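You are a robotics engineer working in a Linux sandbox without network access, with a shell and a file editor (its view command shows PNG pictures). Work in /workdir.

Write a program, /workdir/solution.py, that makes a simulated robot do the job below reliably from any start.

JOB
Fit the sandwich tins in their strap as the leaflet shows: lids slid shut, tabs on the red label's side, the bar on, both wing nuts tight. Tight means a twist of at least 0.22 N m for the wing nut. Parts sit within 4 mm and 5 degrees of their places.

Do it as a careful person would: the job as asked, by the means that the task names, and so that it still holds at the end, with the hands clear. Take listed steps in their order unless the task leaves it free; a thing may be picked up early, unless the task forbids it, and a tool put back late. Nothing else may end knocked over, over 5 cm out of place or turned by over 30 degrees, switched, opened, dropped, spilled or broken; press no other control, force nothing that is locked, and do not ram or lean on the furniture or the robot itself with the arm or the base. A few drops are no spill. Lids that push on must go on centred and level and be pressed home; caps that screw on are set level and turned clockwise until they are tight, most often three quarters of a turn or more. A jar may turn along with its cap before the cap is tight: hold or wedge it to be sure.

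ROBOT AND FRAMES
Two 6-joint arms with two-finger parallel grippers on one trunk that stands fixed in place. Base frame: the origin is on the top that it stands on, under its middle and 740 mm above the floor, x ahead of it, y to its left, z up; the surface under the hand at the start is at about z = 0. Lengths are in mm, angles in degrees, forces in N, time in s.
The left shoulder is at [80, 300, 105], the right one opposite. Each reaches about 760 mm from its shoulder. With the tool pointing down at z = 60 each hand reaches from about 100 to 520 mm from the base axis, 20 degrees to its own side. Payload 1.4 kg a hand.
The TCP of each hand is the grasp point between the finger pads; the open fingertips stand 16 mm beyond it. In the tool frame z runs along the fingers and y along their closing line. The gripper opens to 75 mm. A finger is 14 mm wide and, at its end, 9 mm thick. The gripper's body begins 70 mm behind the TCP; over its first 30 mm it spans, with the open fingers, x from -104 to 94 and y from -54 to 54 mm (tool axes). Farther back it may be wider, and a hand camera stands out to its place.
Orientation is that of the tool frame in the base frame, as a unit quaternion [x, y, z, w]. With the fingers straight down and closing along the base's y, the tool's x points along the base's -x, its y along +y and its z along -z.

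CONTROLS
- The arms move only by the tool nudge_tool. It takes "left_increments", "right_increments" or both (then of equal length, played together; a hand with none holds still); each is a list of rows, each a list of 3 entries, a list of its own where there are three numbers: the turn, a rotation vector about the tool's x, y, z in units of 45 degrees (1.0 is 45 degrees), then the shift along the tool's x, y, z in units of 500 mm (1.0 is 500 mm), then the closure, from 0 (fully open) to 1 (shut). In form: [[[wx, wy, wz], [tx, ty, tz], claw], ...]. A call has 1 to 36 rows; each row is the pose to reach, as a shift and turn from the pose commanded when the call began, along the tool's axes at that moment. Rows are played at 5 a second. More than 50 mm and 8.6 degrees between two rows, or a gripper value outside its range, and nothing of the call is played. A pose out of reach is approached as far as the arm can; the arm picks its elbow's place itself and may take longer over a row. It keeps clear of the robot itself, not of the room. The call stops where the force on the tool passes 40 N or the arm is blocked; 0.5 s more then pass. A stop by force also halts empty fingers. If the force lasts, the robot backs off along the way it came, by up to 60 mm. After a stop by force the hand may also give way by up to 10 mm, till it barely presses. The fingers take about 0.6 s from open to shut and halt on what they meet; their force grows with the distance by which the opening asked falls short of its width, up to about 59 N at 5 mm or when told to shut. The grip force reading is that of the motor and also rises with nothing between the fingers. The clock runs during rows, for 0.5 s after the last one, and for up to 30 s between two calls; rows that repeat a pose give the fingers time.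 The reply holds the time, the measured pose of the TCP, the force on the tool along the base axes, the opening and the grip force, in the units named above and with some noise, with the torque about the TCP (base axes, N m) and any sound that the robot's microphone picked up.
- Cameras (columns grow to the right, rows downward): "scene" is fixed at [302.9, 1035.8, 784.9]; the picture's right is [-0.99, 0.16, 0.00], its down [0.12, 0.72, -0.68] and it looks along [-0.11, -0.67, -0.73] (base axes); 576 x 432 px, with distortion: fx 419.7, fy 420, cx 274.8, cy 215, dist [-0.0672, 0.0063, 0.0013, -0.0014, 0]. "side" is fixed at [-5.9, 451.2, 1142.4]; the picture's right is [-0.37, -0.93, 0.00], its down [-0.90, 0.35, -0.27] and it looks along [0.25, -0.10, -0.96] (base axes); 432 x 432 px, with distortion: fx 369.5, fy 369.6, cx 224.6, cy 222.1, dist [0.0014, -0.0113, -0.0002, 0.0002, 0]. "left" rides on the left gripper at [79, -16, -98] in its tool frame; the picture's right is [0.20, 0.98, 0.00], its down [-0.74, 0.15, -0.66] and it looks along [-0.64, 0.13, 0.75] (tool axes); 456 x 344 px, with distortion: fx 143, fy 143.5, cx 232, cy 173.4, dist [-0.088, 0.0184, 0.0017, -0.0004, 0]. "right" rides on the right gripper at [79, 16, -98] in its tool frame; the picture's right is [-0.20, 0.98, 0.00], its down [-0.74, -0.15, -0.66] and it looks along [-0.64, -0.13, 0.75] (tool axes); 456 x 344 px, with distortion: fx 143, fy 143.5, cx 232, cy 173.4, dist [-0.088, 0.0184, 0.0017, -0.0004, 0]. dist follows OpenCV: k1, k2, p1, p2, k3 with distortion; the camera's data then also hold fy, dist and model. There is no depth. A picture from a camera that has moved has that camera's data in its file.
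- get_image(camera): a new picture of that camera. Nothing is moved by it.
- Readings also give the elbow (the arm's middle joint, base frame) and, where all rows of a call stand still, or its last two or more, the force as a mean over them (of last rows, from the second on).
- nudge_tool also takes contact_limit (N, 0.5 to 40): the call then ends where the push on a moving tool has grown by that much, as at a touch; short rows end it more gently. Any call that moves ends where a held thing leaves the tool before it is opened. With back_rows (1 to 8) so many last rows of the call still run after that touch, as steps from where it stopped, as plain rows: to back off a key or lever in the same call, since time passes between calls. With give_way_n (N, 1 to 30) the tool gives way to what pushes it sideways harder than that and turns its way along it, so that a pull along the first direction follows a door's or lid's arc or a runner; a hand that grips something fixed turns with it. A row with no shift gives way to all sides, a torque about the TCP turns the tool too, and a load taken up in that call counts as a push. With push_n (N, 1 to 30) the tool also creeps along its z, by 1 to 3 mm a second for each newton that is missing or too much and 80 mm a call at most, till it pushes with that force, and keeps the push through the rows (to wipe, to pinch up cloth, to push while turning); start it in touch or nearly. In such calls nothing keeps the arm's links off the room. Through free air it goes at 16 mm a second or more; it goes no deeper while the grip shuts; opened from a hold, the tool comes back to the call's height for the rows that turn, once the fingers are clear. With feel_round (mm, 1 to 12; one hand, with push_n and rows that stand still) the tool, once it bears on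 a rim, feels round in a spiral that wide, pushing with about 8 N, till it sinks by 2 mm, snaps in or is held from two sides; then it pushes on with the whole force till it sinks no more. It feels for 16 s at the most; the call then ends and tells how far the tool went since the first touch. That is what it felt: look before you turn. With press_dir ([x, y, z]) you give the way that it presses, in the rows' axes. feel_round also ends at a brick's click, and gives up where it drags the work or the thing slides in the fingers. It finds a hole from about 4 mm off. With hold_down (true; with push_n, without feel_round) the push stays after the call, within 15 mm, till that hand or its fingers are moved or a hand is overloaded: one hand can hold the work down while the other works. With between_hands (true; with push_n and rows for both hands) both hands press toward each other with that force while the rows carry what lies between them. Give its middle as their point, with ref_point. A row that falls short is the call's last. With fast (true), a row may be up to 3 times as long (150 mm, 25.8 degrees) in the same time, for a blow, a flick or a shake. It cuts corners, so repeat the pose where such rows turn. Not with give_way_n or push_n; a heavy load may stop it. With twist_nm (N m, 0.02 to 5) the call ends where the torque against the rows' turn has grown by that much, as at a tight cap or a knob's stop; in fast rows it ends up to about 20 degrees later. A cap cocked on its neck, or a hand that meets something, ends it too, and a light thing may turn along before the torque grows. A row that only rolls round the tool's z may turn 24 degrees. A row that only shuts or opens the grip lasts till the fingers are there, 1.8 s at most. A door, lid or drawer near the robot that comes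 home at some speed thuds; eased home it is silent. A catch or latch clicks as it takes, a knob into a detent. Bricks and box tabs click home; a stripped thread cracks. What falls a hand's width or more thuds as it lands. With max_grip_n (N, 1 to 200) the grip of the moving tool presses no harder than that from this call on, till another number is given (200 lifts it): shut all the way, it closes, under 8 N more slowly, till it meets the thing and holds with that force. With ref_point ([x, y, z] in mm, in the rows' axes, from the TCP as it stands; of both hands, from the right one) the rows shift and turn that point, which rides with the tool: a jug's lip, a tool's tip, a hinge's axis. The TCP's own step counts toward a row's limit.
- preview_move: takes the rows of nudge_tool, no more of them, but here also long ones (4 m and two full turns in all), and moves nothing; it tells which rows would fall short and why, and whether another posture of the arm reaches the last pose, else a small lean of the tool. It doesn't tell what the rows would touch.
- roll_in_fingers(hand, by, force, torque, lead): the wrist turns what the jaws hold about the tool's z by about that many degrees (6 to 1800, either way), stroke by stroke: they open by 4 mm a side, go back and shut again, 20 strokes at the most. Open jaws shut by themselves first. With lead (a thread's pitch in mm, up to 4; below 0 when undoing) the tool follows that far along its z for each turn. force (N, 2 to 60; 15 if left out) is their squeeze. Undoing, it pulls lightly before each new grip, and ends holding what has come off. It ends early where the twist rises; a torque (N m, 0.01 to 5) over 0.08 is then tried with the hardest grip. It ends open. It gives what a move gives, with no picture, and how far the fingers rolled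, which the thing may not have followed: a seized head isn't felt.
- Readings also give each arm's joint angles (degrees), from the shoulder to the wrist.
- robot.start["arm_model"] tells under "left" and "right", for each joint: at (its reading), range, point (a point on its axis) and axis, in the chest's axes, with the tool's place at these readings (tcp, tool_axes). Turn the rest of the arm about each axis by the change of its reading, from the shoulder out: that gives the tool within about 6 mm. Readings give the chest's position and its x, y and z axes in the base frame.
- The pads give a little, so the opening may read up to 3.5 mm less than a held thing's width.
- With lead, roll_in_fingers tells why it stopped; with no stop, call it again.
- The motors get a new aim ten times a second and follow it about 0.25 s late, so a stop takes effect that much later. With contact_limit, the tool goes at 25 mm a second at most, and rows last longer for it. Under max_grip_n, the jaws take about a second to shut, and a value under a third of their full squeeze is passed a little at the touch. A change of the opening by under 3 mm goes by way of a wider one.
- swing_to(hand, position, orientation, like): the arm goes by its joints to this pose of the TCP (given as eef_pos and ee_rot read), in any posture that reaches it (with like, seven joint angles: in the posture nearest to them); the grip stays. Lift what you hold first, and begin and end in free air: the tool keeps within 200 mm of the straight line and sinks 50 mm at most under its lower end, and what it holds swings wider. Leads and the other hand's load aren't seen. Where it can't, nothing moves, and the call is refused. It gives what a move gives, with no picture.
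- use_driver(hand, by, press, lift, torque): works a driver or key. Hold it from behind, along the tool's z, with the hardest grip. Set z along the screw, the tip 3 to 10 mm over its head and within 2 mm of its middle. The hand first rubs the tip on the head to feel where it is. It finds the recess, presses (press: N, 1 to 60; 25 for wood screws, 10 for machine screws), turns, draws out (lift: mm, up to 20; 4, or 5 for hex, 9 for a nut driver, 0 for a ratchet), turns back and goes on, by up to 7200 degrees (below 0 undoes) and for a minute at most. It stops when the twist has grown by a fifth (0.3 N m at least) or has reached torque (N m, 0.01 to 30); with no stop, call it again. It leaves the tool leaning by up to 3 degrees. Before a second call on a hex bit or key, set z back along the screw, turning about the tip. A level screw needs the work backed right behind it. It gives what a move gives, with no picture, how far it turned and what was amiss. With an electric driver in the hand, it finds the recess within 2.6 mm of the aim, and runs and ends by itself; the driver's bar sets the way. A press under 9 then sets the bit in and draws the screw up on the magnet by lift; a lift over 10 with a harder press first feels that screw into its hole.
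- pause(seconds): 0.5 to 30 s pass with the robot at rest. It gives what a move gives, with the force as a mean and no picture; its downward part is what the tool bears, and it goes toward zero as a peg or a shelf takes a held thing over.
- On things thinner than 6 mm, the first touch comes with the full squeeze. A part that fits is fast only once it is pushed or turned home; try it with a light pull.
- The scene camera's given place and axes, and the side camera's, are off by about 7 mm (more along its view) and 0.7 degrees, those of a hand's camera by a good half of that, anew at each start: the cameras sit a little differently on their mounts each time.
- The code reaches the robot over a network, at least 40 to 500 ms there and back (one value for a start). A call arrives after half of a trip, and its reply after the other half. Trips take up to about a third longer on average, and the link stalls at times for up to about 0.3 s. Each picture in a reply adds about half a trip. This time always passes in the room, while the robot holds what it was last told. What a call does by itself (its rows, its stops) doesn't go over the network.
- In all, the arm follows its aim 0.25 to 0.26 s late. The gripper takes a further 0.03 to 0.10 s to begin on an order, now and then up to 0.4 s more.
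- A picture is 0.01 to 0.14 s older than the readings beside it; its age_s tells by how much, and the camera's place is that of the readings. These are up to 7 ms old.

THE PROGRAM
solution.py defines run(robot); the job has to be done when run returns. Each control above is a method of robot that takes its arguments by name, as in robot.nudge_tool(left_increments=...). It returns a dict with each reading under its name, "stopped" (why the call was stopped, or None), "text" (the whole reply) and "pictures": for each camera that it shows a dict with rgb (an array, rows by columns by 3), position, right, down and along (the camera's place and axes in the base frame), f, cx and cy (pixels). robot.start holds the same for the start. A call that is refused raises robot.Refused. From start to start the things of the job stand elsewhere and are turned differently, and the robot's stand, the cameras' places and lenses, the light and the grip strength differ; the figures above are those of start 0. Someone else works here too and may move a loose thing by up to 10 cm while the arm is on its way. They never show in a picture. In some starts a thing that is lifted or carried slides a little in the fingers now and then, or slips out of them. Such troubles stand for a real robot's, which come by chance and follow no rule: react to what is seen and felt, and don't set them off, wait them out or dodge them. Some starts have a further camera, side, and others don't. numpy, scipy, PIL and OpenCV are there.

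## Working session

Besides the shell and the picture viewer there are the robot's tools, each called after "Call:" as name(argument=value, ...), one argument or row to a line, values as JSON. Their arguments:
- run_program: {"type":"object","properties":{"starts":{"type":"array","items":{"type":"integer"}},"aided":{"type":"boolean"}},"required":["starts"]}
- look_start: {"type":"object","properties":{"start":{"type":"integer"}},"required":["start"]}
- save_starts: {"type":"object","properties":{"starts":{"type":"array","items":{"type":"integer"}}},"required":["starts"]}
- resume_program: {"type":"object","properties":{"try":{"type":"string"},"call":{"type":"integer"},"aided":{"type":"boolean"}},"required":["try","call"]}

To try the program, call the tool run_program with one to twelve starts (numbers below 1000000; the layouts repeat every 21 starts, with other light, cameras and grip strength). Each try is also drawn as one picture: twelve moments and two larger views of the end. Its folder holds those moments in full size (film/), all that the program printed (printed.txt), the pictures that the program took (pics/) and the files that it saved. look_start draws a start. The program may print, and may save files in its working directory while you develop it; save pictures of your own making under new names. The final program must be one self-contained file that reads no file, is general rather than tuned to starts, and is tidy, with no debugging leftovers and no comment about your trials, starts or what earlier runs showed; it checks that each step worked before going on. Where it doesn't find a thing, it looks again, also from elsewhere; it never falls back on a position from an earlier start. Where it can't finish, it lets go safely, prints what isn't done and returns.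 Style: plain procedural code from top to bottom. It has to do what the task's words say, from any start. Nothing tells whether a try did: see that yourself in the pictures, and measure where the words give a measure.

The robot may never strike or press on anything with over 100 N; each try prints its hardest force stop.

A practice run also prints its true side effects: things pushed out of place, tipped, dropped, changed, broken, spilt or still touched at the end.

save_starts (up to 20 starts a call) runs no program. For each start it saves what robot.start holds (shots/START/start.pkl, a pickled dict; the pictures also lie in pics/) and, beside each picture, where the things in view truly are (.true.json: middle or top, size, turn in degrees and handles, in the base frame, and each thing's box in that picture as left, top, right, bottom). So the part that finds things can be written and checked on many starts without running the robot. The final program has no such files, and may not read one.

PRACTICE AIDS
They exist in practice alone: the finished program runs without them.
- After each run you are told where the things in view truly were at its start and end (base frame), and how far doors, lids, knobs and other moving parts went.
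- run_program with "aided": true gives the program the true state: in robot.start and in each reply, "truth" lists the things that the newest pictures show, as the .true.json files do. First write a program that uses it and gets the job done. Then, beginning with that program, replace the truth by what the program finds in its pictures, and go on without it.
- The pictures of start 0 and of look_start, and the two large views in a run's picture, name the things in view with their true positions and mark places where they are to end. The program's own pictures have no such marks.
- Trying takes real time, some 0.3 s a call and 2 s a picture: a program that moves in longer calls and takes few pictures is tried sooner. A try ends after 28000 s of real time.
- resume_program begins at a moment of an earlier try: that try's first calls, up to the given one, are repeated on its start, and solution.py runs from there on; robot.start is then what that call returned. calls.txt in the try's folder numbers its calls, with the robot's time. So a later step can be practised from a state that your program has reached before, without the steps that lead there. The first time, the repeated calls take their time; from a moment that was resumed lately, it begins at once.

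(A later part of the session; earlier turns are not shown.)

View /workdir/view/a.png

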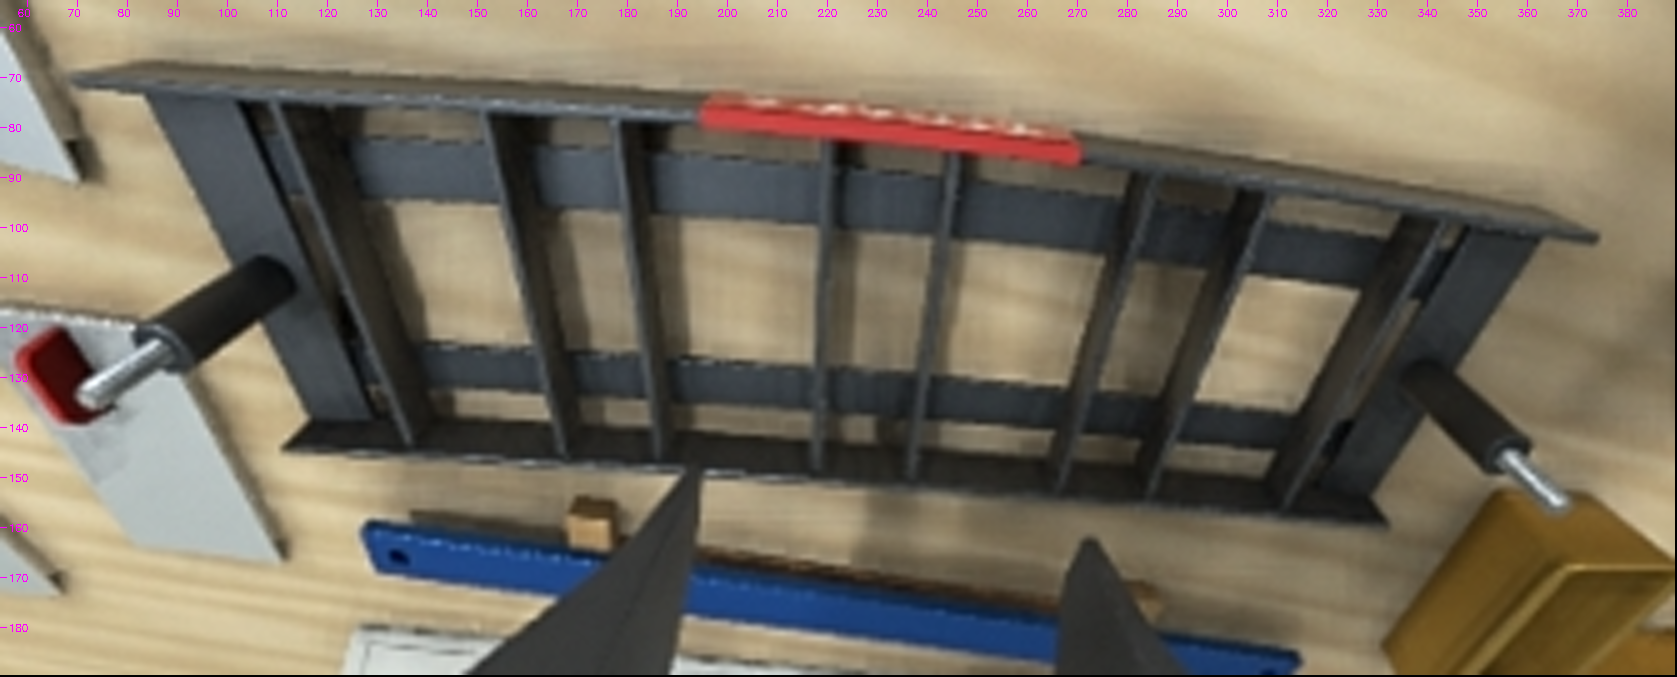

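View /workdir/view/b.png

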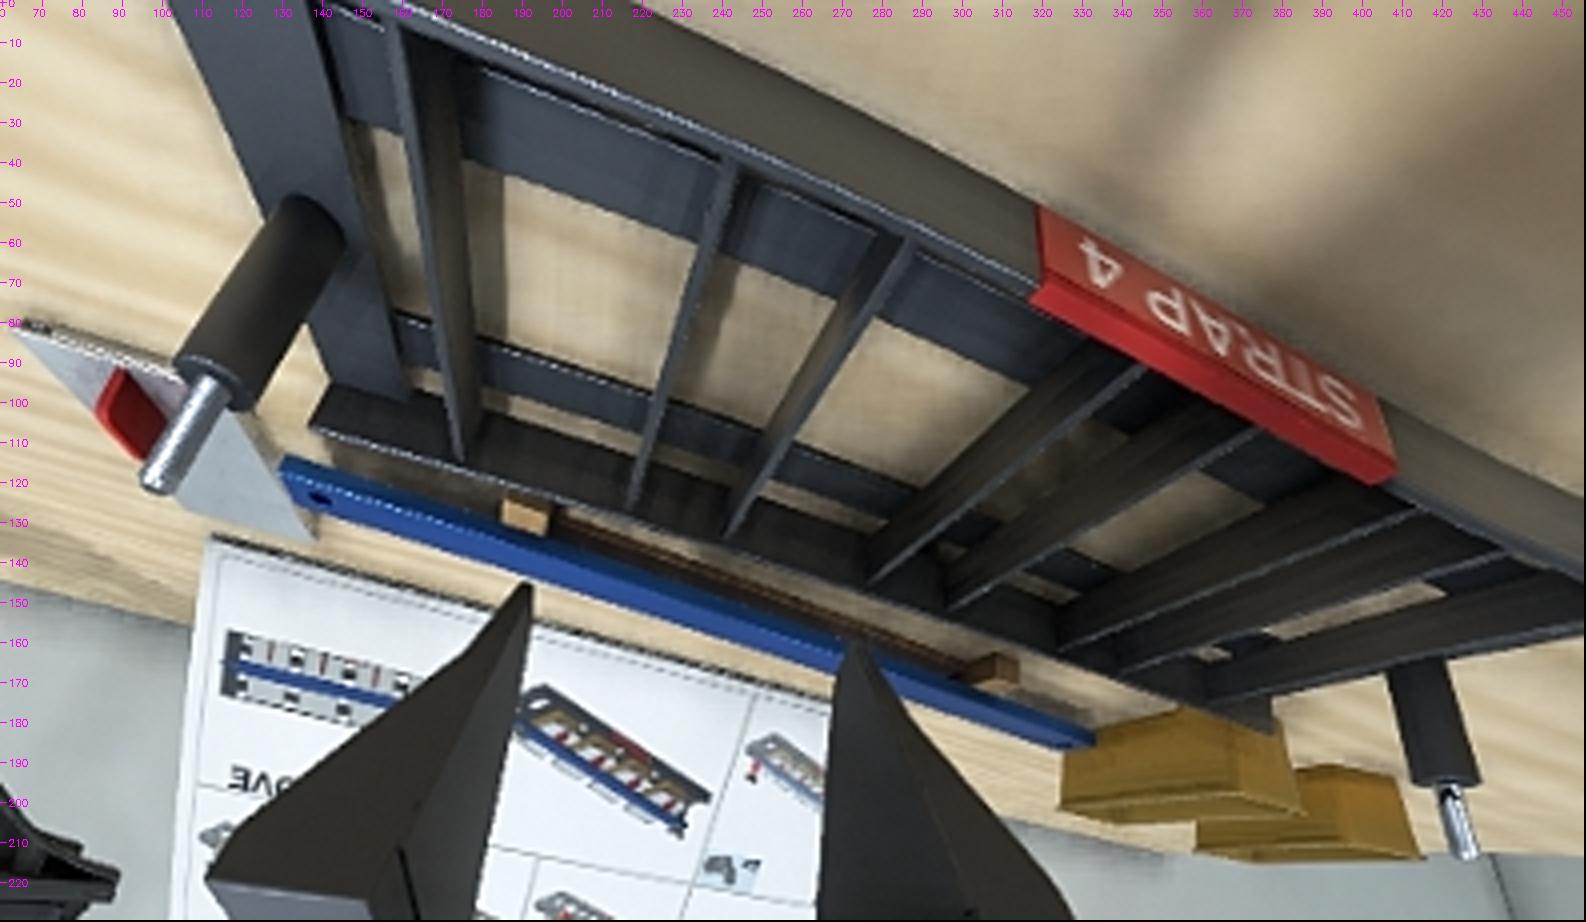

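```bash
cd /workdir; ls; ls dev runs view | head -100; cat dev/xlib.py
```

```text
dev
pics
runs
shots
solution.py
start0
view
dev:
crop.py
kin.py
mont.py
x1.py
x2.py
x3.py
x4.py
x5.py
xlib.py

runs:
003_start3
004_start0
005_start0
006_start0
007_start0
008_start15
009_start0
009_start4

view:
a.png
b.png
c.png
s0_left.png
s0_right.png
s0_scene.png
s0_side.png
scenes0.png
scenes1.png
import numpy as np, pickle, cv2, time
from scipy.spatial.transform import Rotation as Rot, Slerp
DOWN=np.diag([-1.,1,-1])
G={}
LOG=[]
def rz(a): return Rot.from_euler('z',a,degrees=True).as_matrix()
def ry(a): return Rot.from_euler('y',a,degrees=True).as_matrix()
def rx(a): return Rot.from_euler('x',a,degrees=True).as_matrix()
def ori(yaw,tilt=0,roll=0): return rz(yaw)@ry(-tilt)@DOWN@rz(roll)
def pose(h,r=None):
    r=r or G['r']; return np.array(r[h+'_eef_pos'],float),Rot.from_quat(r[h+'_ee_rot']).as_matrix()
def init(robot):
    G['robot']=robot; G['r']=robot.start
    for h in('left','right'): G[h]=list(pose(h))+[0.0]
    keep('start',robot.start)
def keep(tag,r):
    LOG.append((tag,dict(r),{h:[np.copy(x) for x in G[h]] for h in('left','right')}))
def dump():
    pickle.dump(LOG,open('log.pkl','wb'))
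def move(h,p=None,R=None,grip=None,step=25,ang=6,hold=0,tag='move',**kw):
    p0,R0,g0=G[h]
    p=p0 if p is None else np.array(p,float); R=R0 if R is None else R; g=g0 if grip is None else grip
    rv=Rot.from_matrix(R0.T@R).as_rotvec(); d=R0.T@(p-p0)
    n=int(max(1,np.ceil(np.linalg.norm(d)/step),np.ceil(np.degrees(np.linalg.norm(rv))/ang)))
    if n+hold>36:
        move(h,(p0+p)/2,R0@Rot.from_rotvec(rv/2).as_matrix(),grip,step,ang,0,tag,**kw)
        return move(h,p,R,grip,step,ang,hold,tag,**kw)
    rows=[[list(np.degrees(rv)*k/n/45),list(d*k/n/500),float(g)] for k in list(range(1,n+1))+[n]*hold]
    r=G['robot'].nudge_tool(**{h+'_increments':rows},**kw)
    G['r']=r; G[h]=[p,R,g]
    pm,Rm=pose(h)
    print(tag,h,'cmd',p.round(1),'err',(pm-p).round(1),np.degrees(Rot.from_matrix(Rm@R.T).as_rotvec()).round(1),'F',r[h+'_wrist_force'],'T',r[h+'_wrist_torque'],'w',r[h+'_grip_width'],r[h+'_grasp_force'],'t',r['clock'],'stop',r['stopped'],list(r['pictures']))
    keep(tag,r)
    return r
def snap(c,tag='pic'):
    r=G['robot'].get_image(camera=c)
    keep(tag,r); return r
LIM=np.array([[-148,173],[-88,118],[2,175],[-88,88],[2,178],[-118,118]],float)
def ik(h,p,R):
    """joint angles as read (6) or None"""
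    s=1 if h=='left' else -1
    W=np.asarray(p,float)-166.3*R[:,2]-44.0*R[:,0]-np.array([60,300*s,105.])
    az=np.degrees(np.arctan2(W[1],W[0])); Q=rz(-az)@R
    z=Q[:,2]; side=np.degrees(np.arcsin(np.clip(z[1],-1,1))); pitch=np.degrees(np.arctan2(z[0],z[2]))%360
    r=np.hypot(W[0],W[1])-20-74.0*np.sin(np.radians(pitch)); hgt=W[2]-74.0*np.cos(np.radians(pitch))
    a,b=264.,252.25; d=np.hypot(r,hgt)
    if d>a+b: return None
    e=np.degrees(np.arccos(np.clip((d*d-a*a-b*b)/(2*a*b),-1,1)))
    q2=np.degrees(np.arctan2(r,hgt))-np.degrees(np.arctan2(b*np.sin(np.radians(e)),a+b*np.cos(np.radians(e))))
    q4=e+13.76; q5=pitch-q2-q4
    Z=(ry(pitch)@rx(-side)).T@Q
    roll=np.degrees(np.arctan2(Z[1,0],Z[0,0]))
    return np.array([-s*az,q2,q4,q5,90+s*side,-s*roll])
def margin(h,p,R):
    q=ik(h,p,R)
    if q is None: return -99
    return min(np.min(np.minimum(q-LIM[:,0],LIM[:,1]-q)),q[2]-14)
def sync(h):
    G[h][0],G[h][1]=pose(h)
def touch(h,depth,lim=4):
    p=G[h][0]
    r=move(h,p-[0,0,depth],step=2,contact_limit=lim,tag='touch'); print(r['text'].split('\n')[0], r['stopped'])
    if r['stopped']: sync(h)
    return r
def fk(h,q):
    s=1 if h=='left' else -1
    A=rz(-s*q[0]); p=np.array([60,300*s,105.])+A@[20,0,0]
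    p=p+A@ry(q[1])@[0,0,264.]+A@ry(q[1]+q[2]-13.76)@[0,0,252.25]
    B=A@ry(q[1]+q[2]+q[3]); p=p+B@[0,0,74.]
    R=B@rx(-s*(q[4]-90))@rz(-s*q[5])
    return p+R@[44.,0,166.3],R
def go(h,p,R,grip=None,tag='go',**kw):
    p0,R0,g0=G[h]; g=g0 if grip is None else grip
    qa,qb=ik(h,p0,R0),ik(h,np.array(p,float),R)
    n=1
    while True:
        P=[fk(h,qa+(qb-qa)*k/n) for k in range(n+1)]
        if all(np.linalg.norm(a[0]-b[0])<35 and np.degrees(Rot.from_matrix(a[1].T@b[1]).magnitude())<7.5 for a,b in zip(P,P[1:])): break
        n+=1
    for k in range(0,n,36):
        p0,R0,_=G[h]; part=P[k+1:k+37]
        rows=[[list(np.degrees(Rot.from_matrix(R0.T@b).as_rotvec())/45),list(R0.T@(a-p0)/500),float(g)] for a,b in part]
        r=G['robot'].nudge_tool(**{h+'_increments':rows},**kw)
        G['r']=r; G[h]=[part[-1][0],part[-1][1],g]
    pm,Rm=pose(h)
    notes=[l for l in r['text'].split('\n') if not any(l.startswith(k) for k in ('clock','left_','right_','chest','left joints','right joints'))]
    print(tag,np.round(p),'dq',(qb-qa).round(0),'qerr',(ik(h,pm,Rm)-qb).round(2),notes)
    keep(tag,r)
    return r
```

View /workdir/start0/pics/000_scene.png

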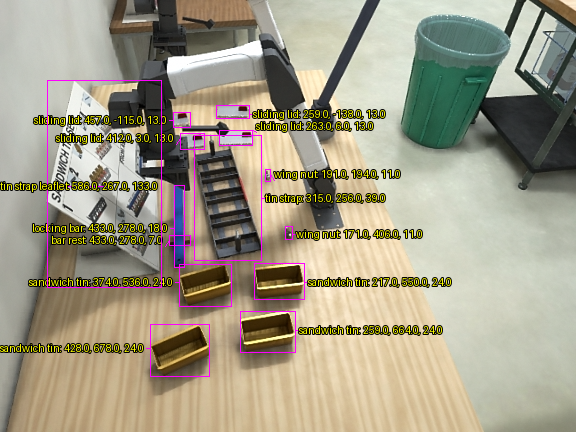

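```bash
cd /workdir; ls runs/004_start0/pics | head -80; ls runs/008_start15/pics | grep png | tr '\n' ' '; cat dev/mont.py dev/crop.py; cat dev/x5.py; python -c "
import json;print(json.dumps(json.load(open('shots/0/pics/000_scene.true.json')),indent=0)[:3000].replace('\n',' '))"
```

```text
000_left.json
000_left.png
000_right.json
000_right.png
000_scene.json
000_scene.png
000_side.json
000_side.png
002_left.json
002_left.png
005_left.json
005_left.png
007_scene.json
007_scene.png
009_left.json
009_left.png
011_left.json
011_left.png
014_left.json
014_left.png
016_left.json
016_left.png
018_left.json
018_left.png
021_left.json
021_left.png
023_left.json
023_left.png
027_left.json
027_left.png
029_left.json
029_left.png
032_left.json
032_left.png
034_left.json
034_left.png
039_left.json
039_left.png
044_left.json
044_left.png
000_left.png 000_right.png 000_scene.png 000_side.png 006_left.png 008_left.png 010_left.png 013_left.png 018_left.png 021_left.png 023_left.png 026_left.png 031_left.png 033_left.png 035_left.png 038_left.png 040_left.png 043_left.png 045_left.png 049_left.png 053_left.png 055_left.png 058_left.png 060_left.png 062_left.png 065_left.png 070_left.png 075_left.png 077_left.png 080_left.png import sys,cv2,numpy as np
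# usage: mont.py out scale cols rot files...
out,sc,cols,rot=sys.argv[1],float(sys.argv[2]),int(sys.argv[3]),int(sys.argv[4])
ims=[]
for f in sys.argv[5:]:
    im=cv2.imread(f)
    if rot: im=im[::-1,::-1]
    im=cv2.resize(im,None,fx=sc,fy=sc,interpolation=cv2.INTER_CUBIC)
    cv2.putText(im,f.split('/')[-1][:-4],(4,16),0,.5,(255,0,255),1)
    ims.append(im)
h=max(i.shape[0] for i in ims); w=max(i.shape[1] for i in ims)
ims=[cv2.copyMakeBorder(i,0,h-i.shape[0],0,w-i.shape[1],0) for i in ims]
while len(ims)%cols: ims.append(np.zeros_like(ims[0]))
cv2.imwrite('/workdir/view/'+out+'.png',np.vstack([np.hstack(ims[r:r+cols]) for r in range(0,len(ims),cols)]))
import sys,cv2,numpy as np
# crop.py out scale cols  file:x0,y0,x1,y1 ...   (original pixel coords; grid ticks drawn)
out,sc,cols=sys.argv[1],int(sys.argv[2]),int(sys.argv[3]); ims=[]
for a in sys.argv[4:]:
    f,b=a.split(':'); x0,y0,x1,y1=map(int,b.split(','))
    im=cv2.resize(cv2.imread(f)[y0:y1,x0:x1],None,fx=sc,fy=sc,interpolation=cv2.INTER_CUBIC)
    for x in range(-(-x0//10)*10,x1,10):
        X=int((x-x0+.5)*sc); cv2.line(im,(X,0),(X,6),(255,0,255),1); cv2.putText(im,str(x),(X-10,16),0,.33,(255,0,255),1)
    for y in range(-(-y0//10)*10,y1,10):
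        Y=int((y-y0+.5)*sc); cv2.line(im,(0,Y),(6,Y),(255,0,255),1); cv2.putText(im,str(y),(8,Y+4),0,.33,(255,0,255),1)
    ims.append(im)
h=max(i.shape[0] for i in ims); w=max(i.shape[1] for i in ims)
ims=[cv2.copyMakeBorder(i,0,h-i.shape[0]+2,0,w-i.shape[1]+2,0) for i in ims]
while len(ims)%cols: ims.append(np.zeros_like(ims[0]))
cv2.imwrite('/workdir/view/'+out+'.png',np.vstack([np.hstack(ims[r:r+cols]) for r in range(0,len(ims),cols)]))
def run(robot):
    init(robot)
    st=[t for t in robot.start['truth'] if t['name']=='tin strap'][0]
    c=np.array(st['centre'][:2]+[0.]); A=rz(st['yaw']+90); y0=st['yaw']+90
    rng=np.random.default_rng(1)
    go('left',[330,330,190],ori(5,25))
    go('left',[350,420,250],ori(30,65))
    for g in (0,.25,.6,.9,1,0):
        move('left',grip=g,hold=3); snap('left','finger')
    go('left',[330,330,170],ori(5,20))
    n=0
    while n<26:
        p=c+A@[rng.uniform(-90,70),rng.uniform(-190,190),rng.uniform(105,160)]
        roll=rng.uniform(-100,100) if n%2 else rng.uniform(-20,20)
        R=rz(y0)@rx(rng.uniform(-12,12))@ori(0,rng.uniform(-15,20),roll)
        C=p+R@[79,-16,-98]
        if margin('left',p,R)<3 or np.hypot(C[0]-60,C[1]-300)<120: continue
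        qa,qb=ik('left',*G['left'][:2]),ik('left',p,R)
        mid=[fk('left',qa+(qb-qa)*t) for t in np.linspace(0,1,10)]
        if min(m[0][2] for m in mid)<104 or min(np.hypot(*(m[0]+m[1]@[79,-16,-98]-[60,300,0])[:2]) for m in mid)<110: continue
        go('left',p,R); snap('left'); n+=1
        if n in (6,13):
            for j in range(6):
                for sgn in (1,-1):
                    q=ik('left',p,R); q[j]+=3*sgn
                    if margin('left',*fk('left',q))<0 or fk('left',q)[0][2]<98: q=ik('left',p,R)
                    go('left',*fk('left',q),tag='off'); go('left',p,R,tag='back'); snap('left','back%d%+d'%(j,sgn))
            r=robot.swing_to(hand='left',position=list(p+[0,0,3]),orientation=list(Rot.from_matrix(R).as_quat())); print(r['text'][:300]); G['r']=r; G['left'][0]=p+[0,0,3]
        if n==13 and 0: break
    dump()
{ "time_s": 0.0, "things": [ { "name": "tin strap", "centre": [ 315.0, 256.0, 39.0 ], "size": [ 384.0, 106.0, 77.0 ], "yaw": -84.0, "tilt": 0, "foot_top_z": [ 0.0, 77.0 ], "box": [ 194, 135, 261, 260 ] }, { "name": "sandwich tin", "centre": [ 217.0, 550.0, 24.0 ], "size": [ 56.0, 100.0, 48.0 ], "yaw": -91.0, "tilt": 0, "foot_top_z": [ 0.0, 48.0 ], "box": [ 254, 263, 304, 299 ] }, { "name": "sliding lid", "centre": [ 263.0, 6.0, 13.0 ], "size": [ 61.0, 103.0, 25.0 ], "yaw": -95.0, "tilt": 0, "foot_top_z": [ 0.0, 25.0 ], "box": [ 219, 130, 252, 145 ] }, { "name": "sandwich tin", "centre": [ 259.0, 664.0, 24.0 ], "size": [ 56.0, 100.0, 48.0 ], "yaw": -88.0, "tilt": 0, "foot_top_z": [ 0.0, 48.0 ], "box": [ 240, 311, 295, 352 ] }, { "name": "sliding lid", "centre": [ 259.0, -138.0, 13.0 ], "size": [ 61.0, 103.0, 25.0 ], "yaw": -100.0, "tilt": 0, "foot_top_z": [ 0.0, 25.0 ], "box": [ 216, 105, 249, 118 ] }, { "name": "sandwich tin", "centre":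 [ 374.0, 536.0, 24.0 ], "size": [ 56.0, 100.0, 48.0 ], "yaw": -79.0, "tilt": 0, "foot_top_z": [ 0.0, 48.0 ], "box": [ 179, 264, 231, 306 ] }, { "name": "sliding lid", "centre": [ 412.0, 3.0, 13.0 ], "size": [ 61.0, 103.0, 25.0 ], "yaw": -88.0, "tilt": 0, "foot_top_z": [ 0.0, 25.0 ], "box": [ 180, 133, 204, 149 ] }, { "name": "sandwich tin", "centre": [ 428.0, 678.0, 24.0 ], "size": [ 56.0, 100.0, 48.0 ], "yaw": -72.0, "tilt": 0, "foot_top_z": [ 0.0, 48.0 ], "box": [ 150, 324, 209, 376 ] }, { "name": "sliding lid", "centre": [ 457.0, -115.0, 13.0 ], "size": [ 61.0, 103.0, 25.0 ], "yaw": -83.0, "tilt": 0, "foot_top_z": [ 0.0, 25.0 ], "box": [ 173, 112, 190, 127 ] }, { "name": "locking bar", "centre": [ 433.0, 278.0, 18.0 ], "size": [ 384.0, 22.0, 8.0 ], "yaw": -90.0, "tilt": 0, "foot_top_z": [ 14.0, 22.0 ], "box": [ 174, 185, 184, 267 ] }, { "name": "wing nut", "centre": [ 171.0, 406.0, 11.0 ], "size": [ 35.0, 15.0, 21.0 ], "yaw": -79.0, "tilt": 0, "foot_top_z": [ 0.0, 21.0 ], "box": [ 285, 226, 292, 239 ] }, { "name": "wing nut", "centre": [ 191.0, 194.0, 11.0 ], "size": [ 35.0, 15.0, 21.0 ], "yaw": -88.0, "tilt": 0, "foot_top_z": [ 0.0, 21.0 ], "box": [ 265, 169, 270, 181 ] }, { "name": "bar rest", "centre": [ 433.0, 278.0, 7.0 ], "size": [ 236.0, 50.0, 14.0 ], "yaw": -90.0, "tilt": 0, "foot_top_z": [ 0.0, 14.0 ], "box": [ 169, 235, 190, 245 ] }, { "name": "tin strap leaflet", "centre": [ 586.0, 267.0, 133.0 ], "size": [ 420.0, 193.0, 265.0 ], "yaw": -87.0, "tilt": 0, "foot_top_z": [ 0.0, 265.0 ], "box": [ 47, 80, 161, 287 ] } ] }
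```

```bash
cd /workdir; python dev/mont.py a 2 2 1 runs/008_start15/pics/{049,053,055,058}_left.png; python dev/mont.py b 2 2 1 runs/008_start15/pics/{060,062,065,070}_left.png;  python dev/mont.py c 2 2 1 runs/004_start0/pics/{002,005,009,011}_left.png
```

```text
(no output)
```

View /workdir/view/a.png

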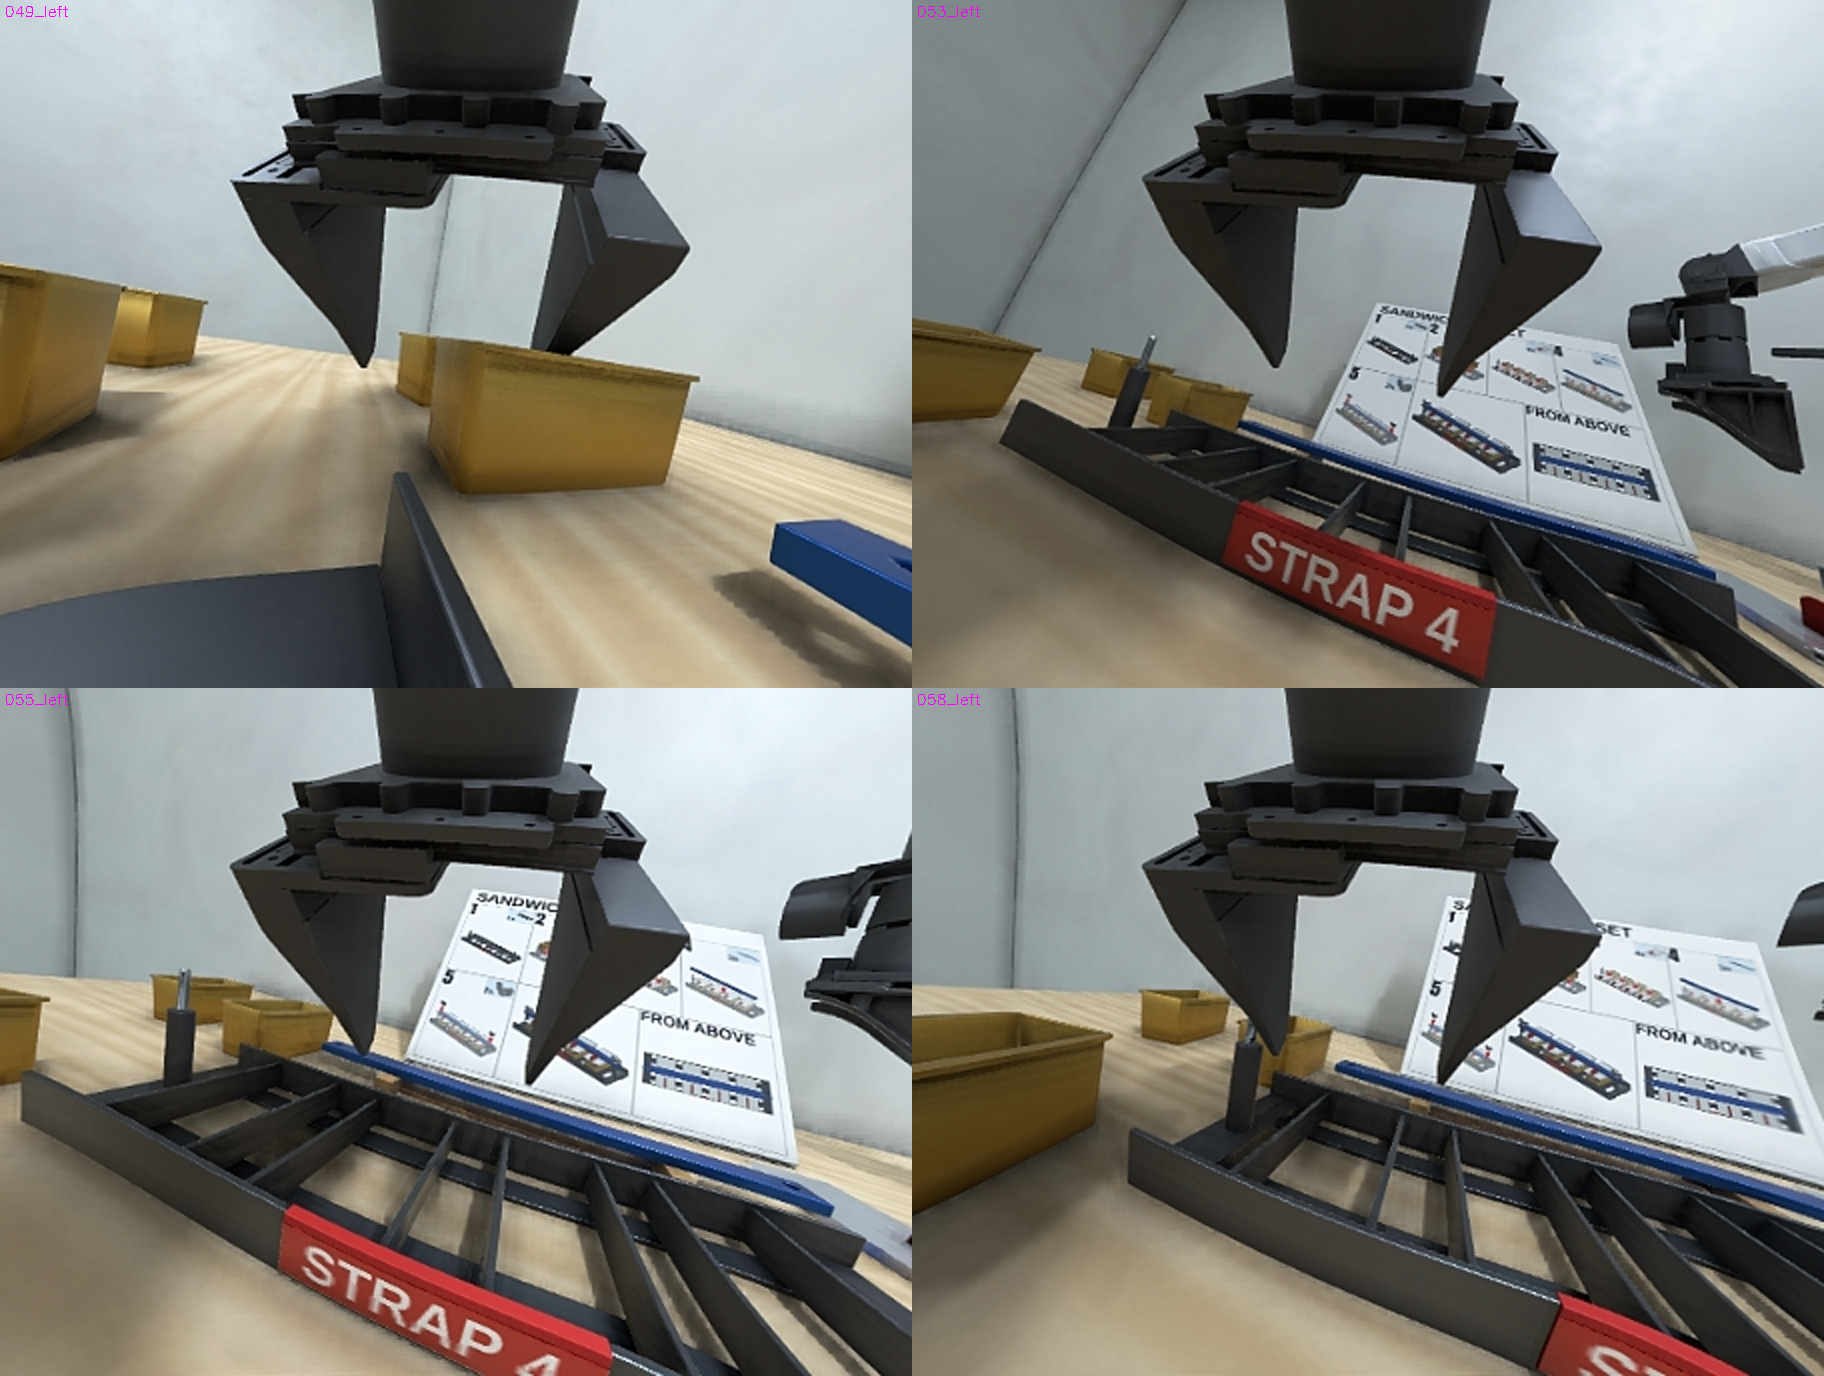

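View /workdir/view/b.png

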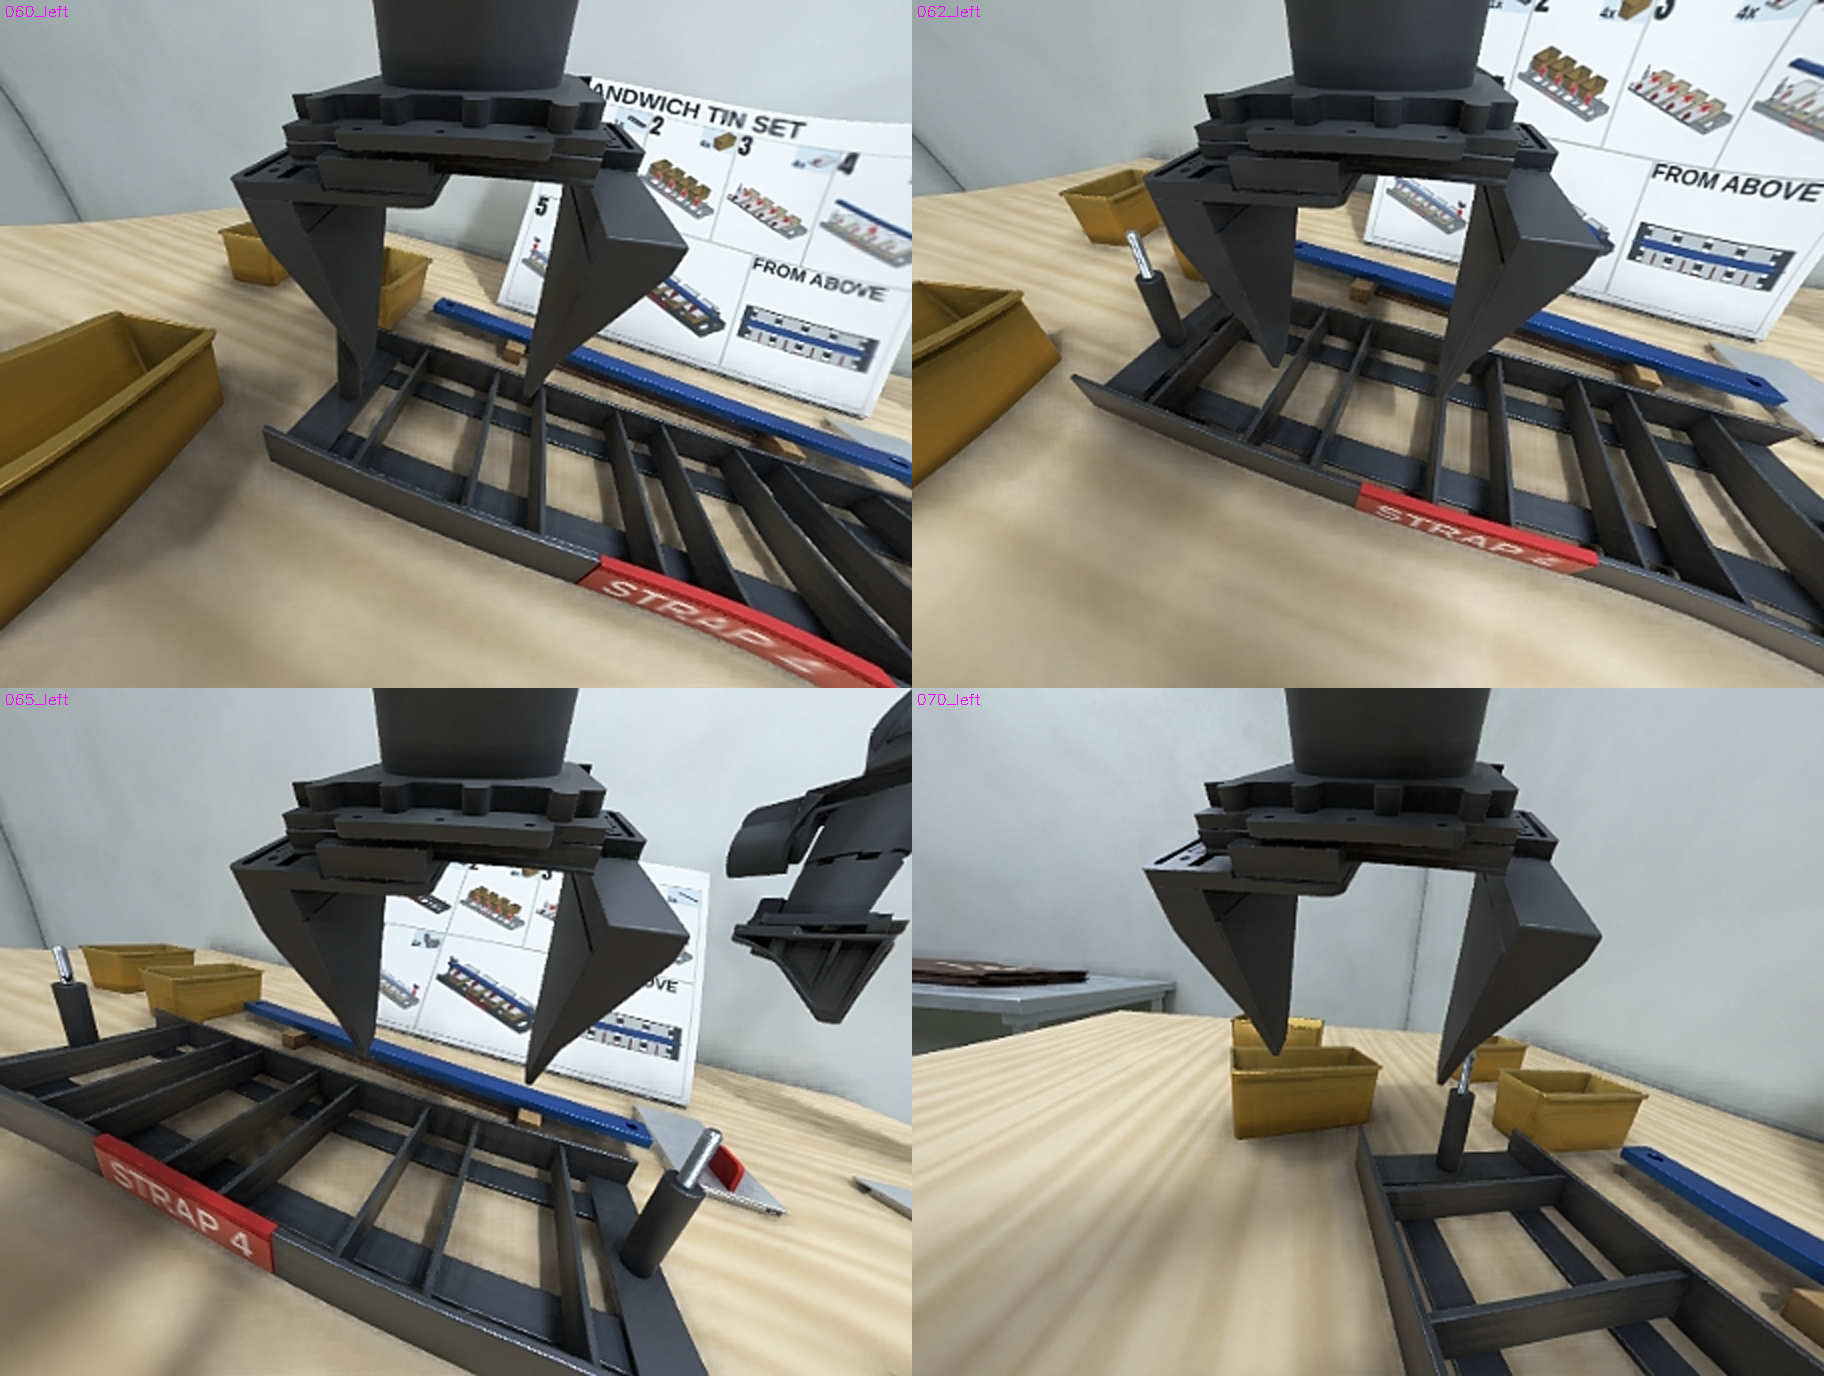

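View /workdir/view/c.png

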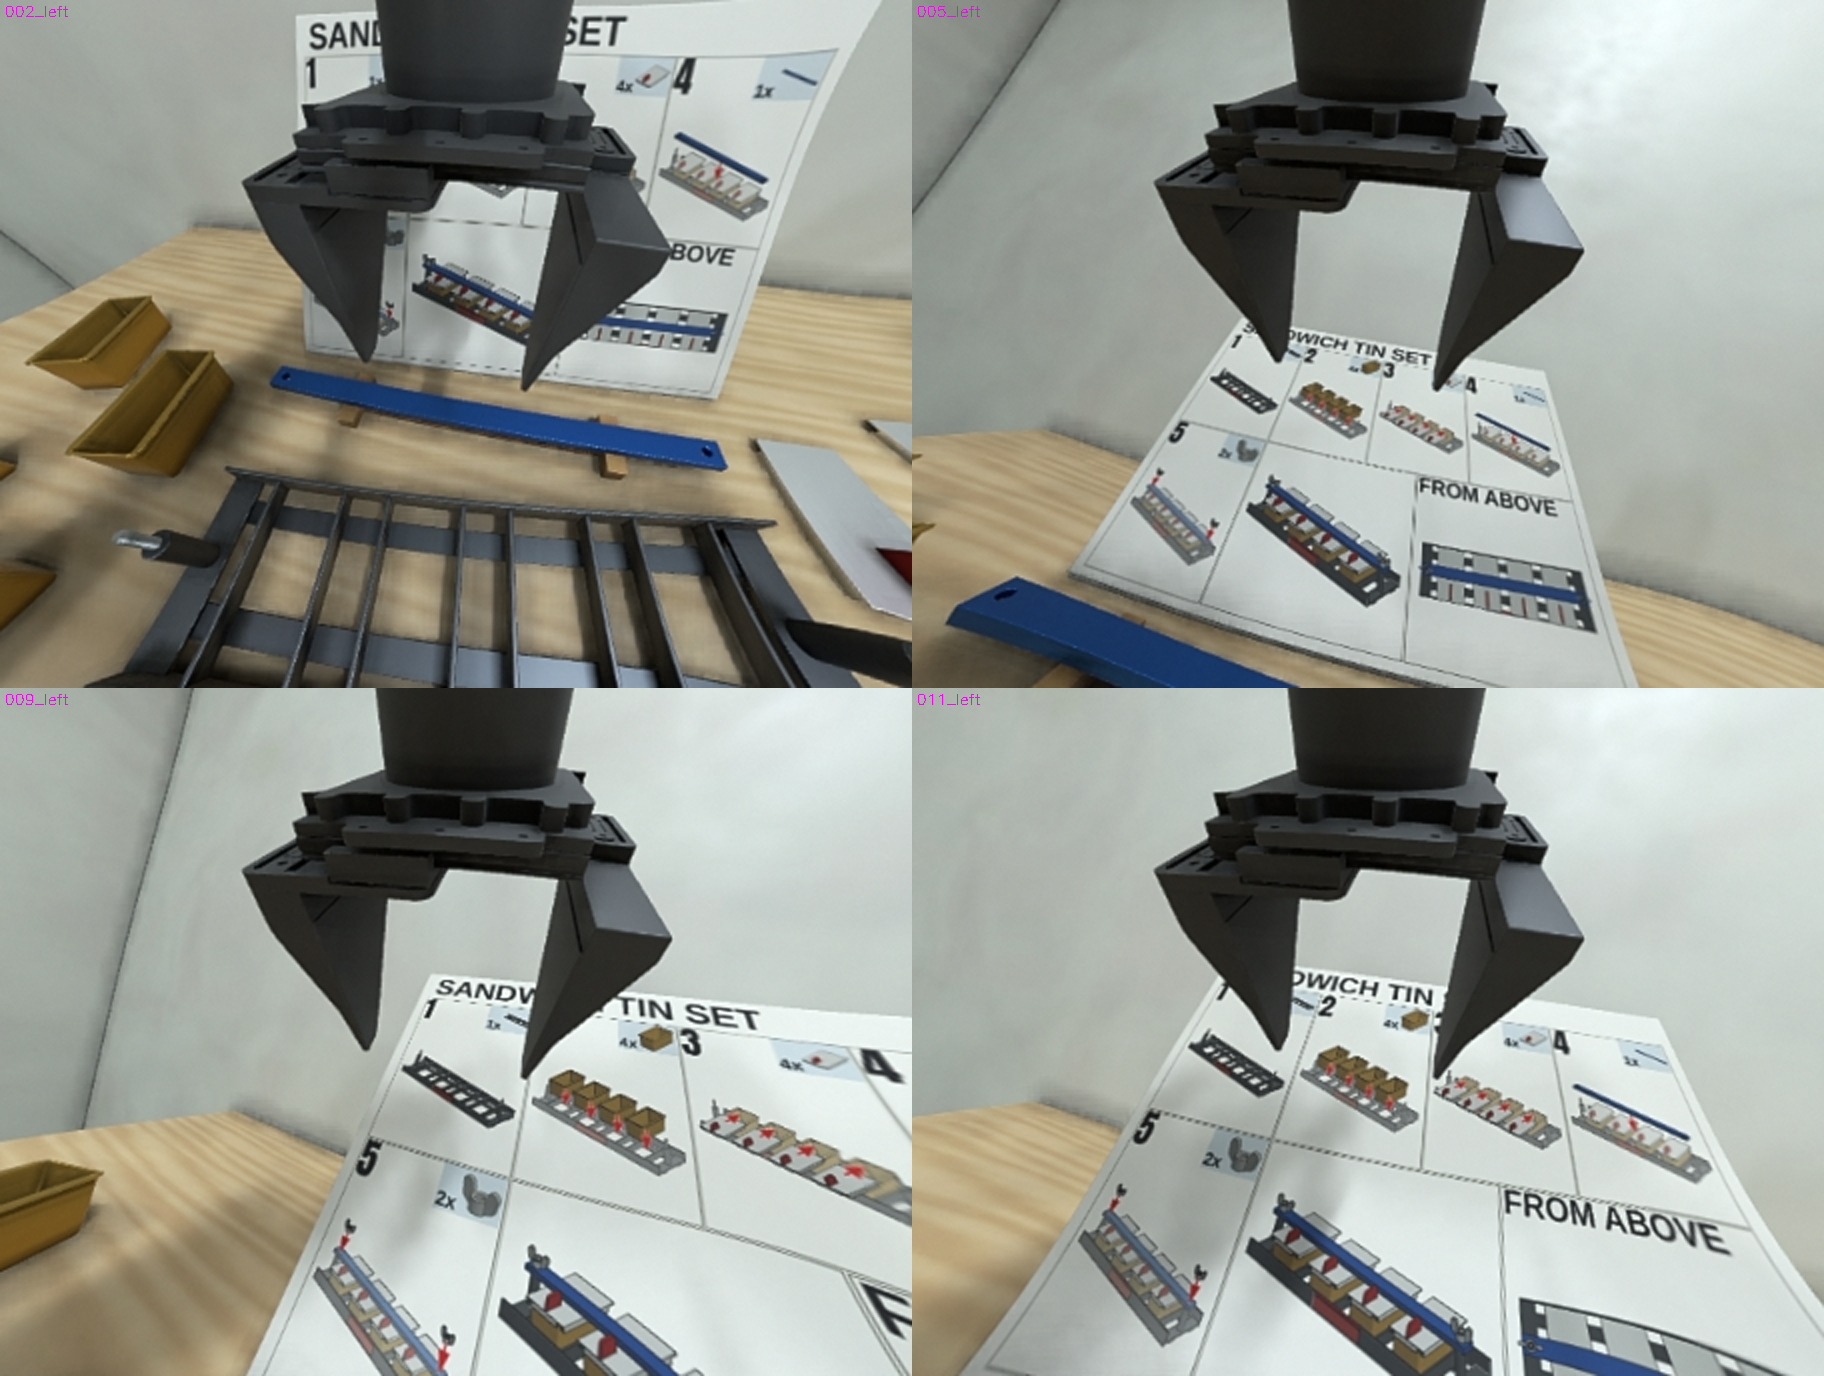

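```bash
cd /workdir; python dev/mont.py a 2 2 1 runs/008_start15/pics/{031,035,040,045}_left.png; python dev/mont.py b 2 2 1 runs/007_start0/pics/{023,025,029,034}_left.png; python dev/mont.py c 2 2 1 runs/008_start15/pics/{008,013,021,026}_left.png
```

```text
(no output)
```

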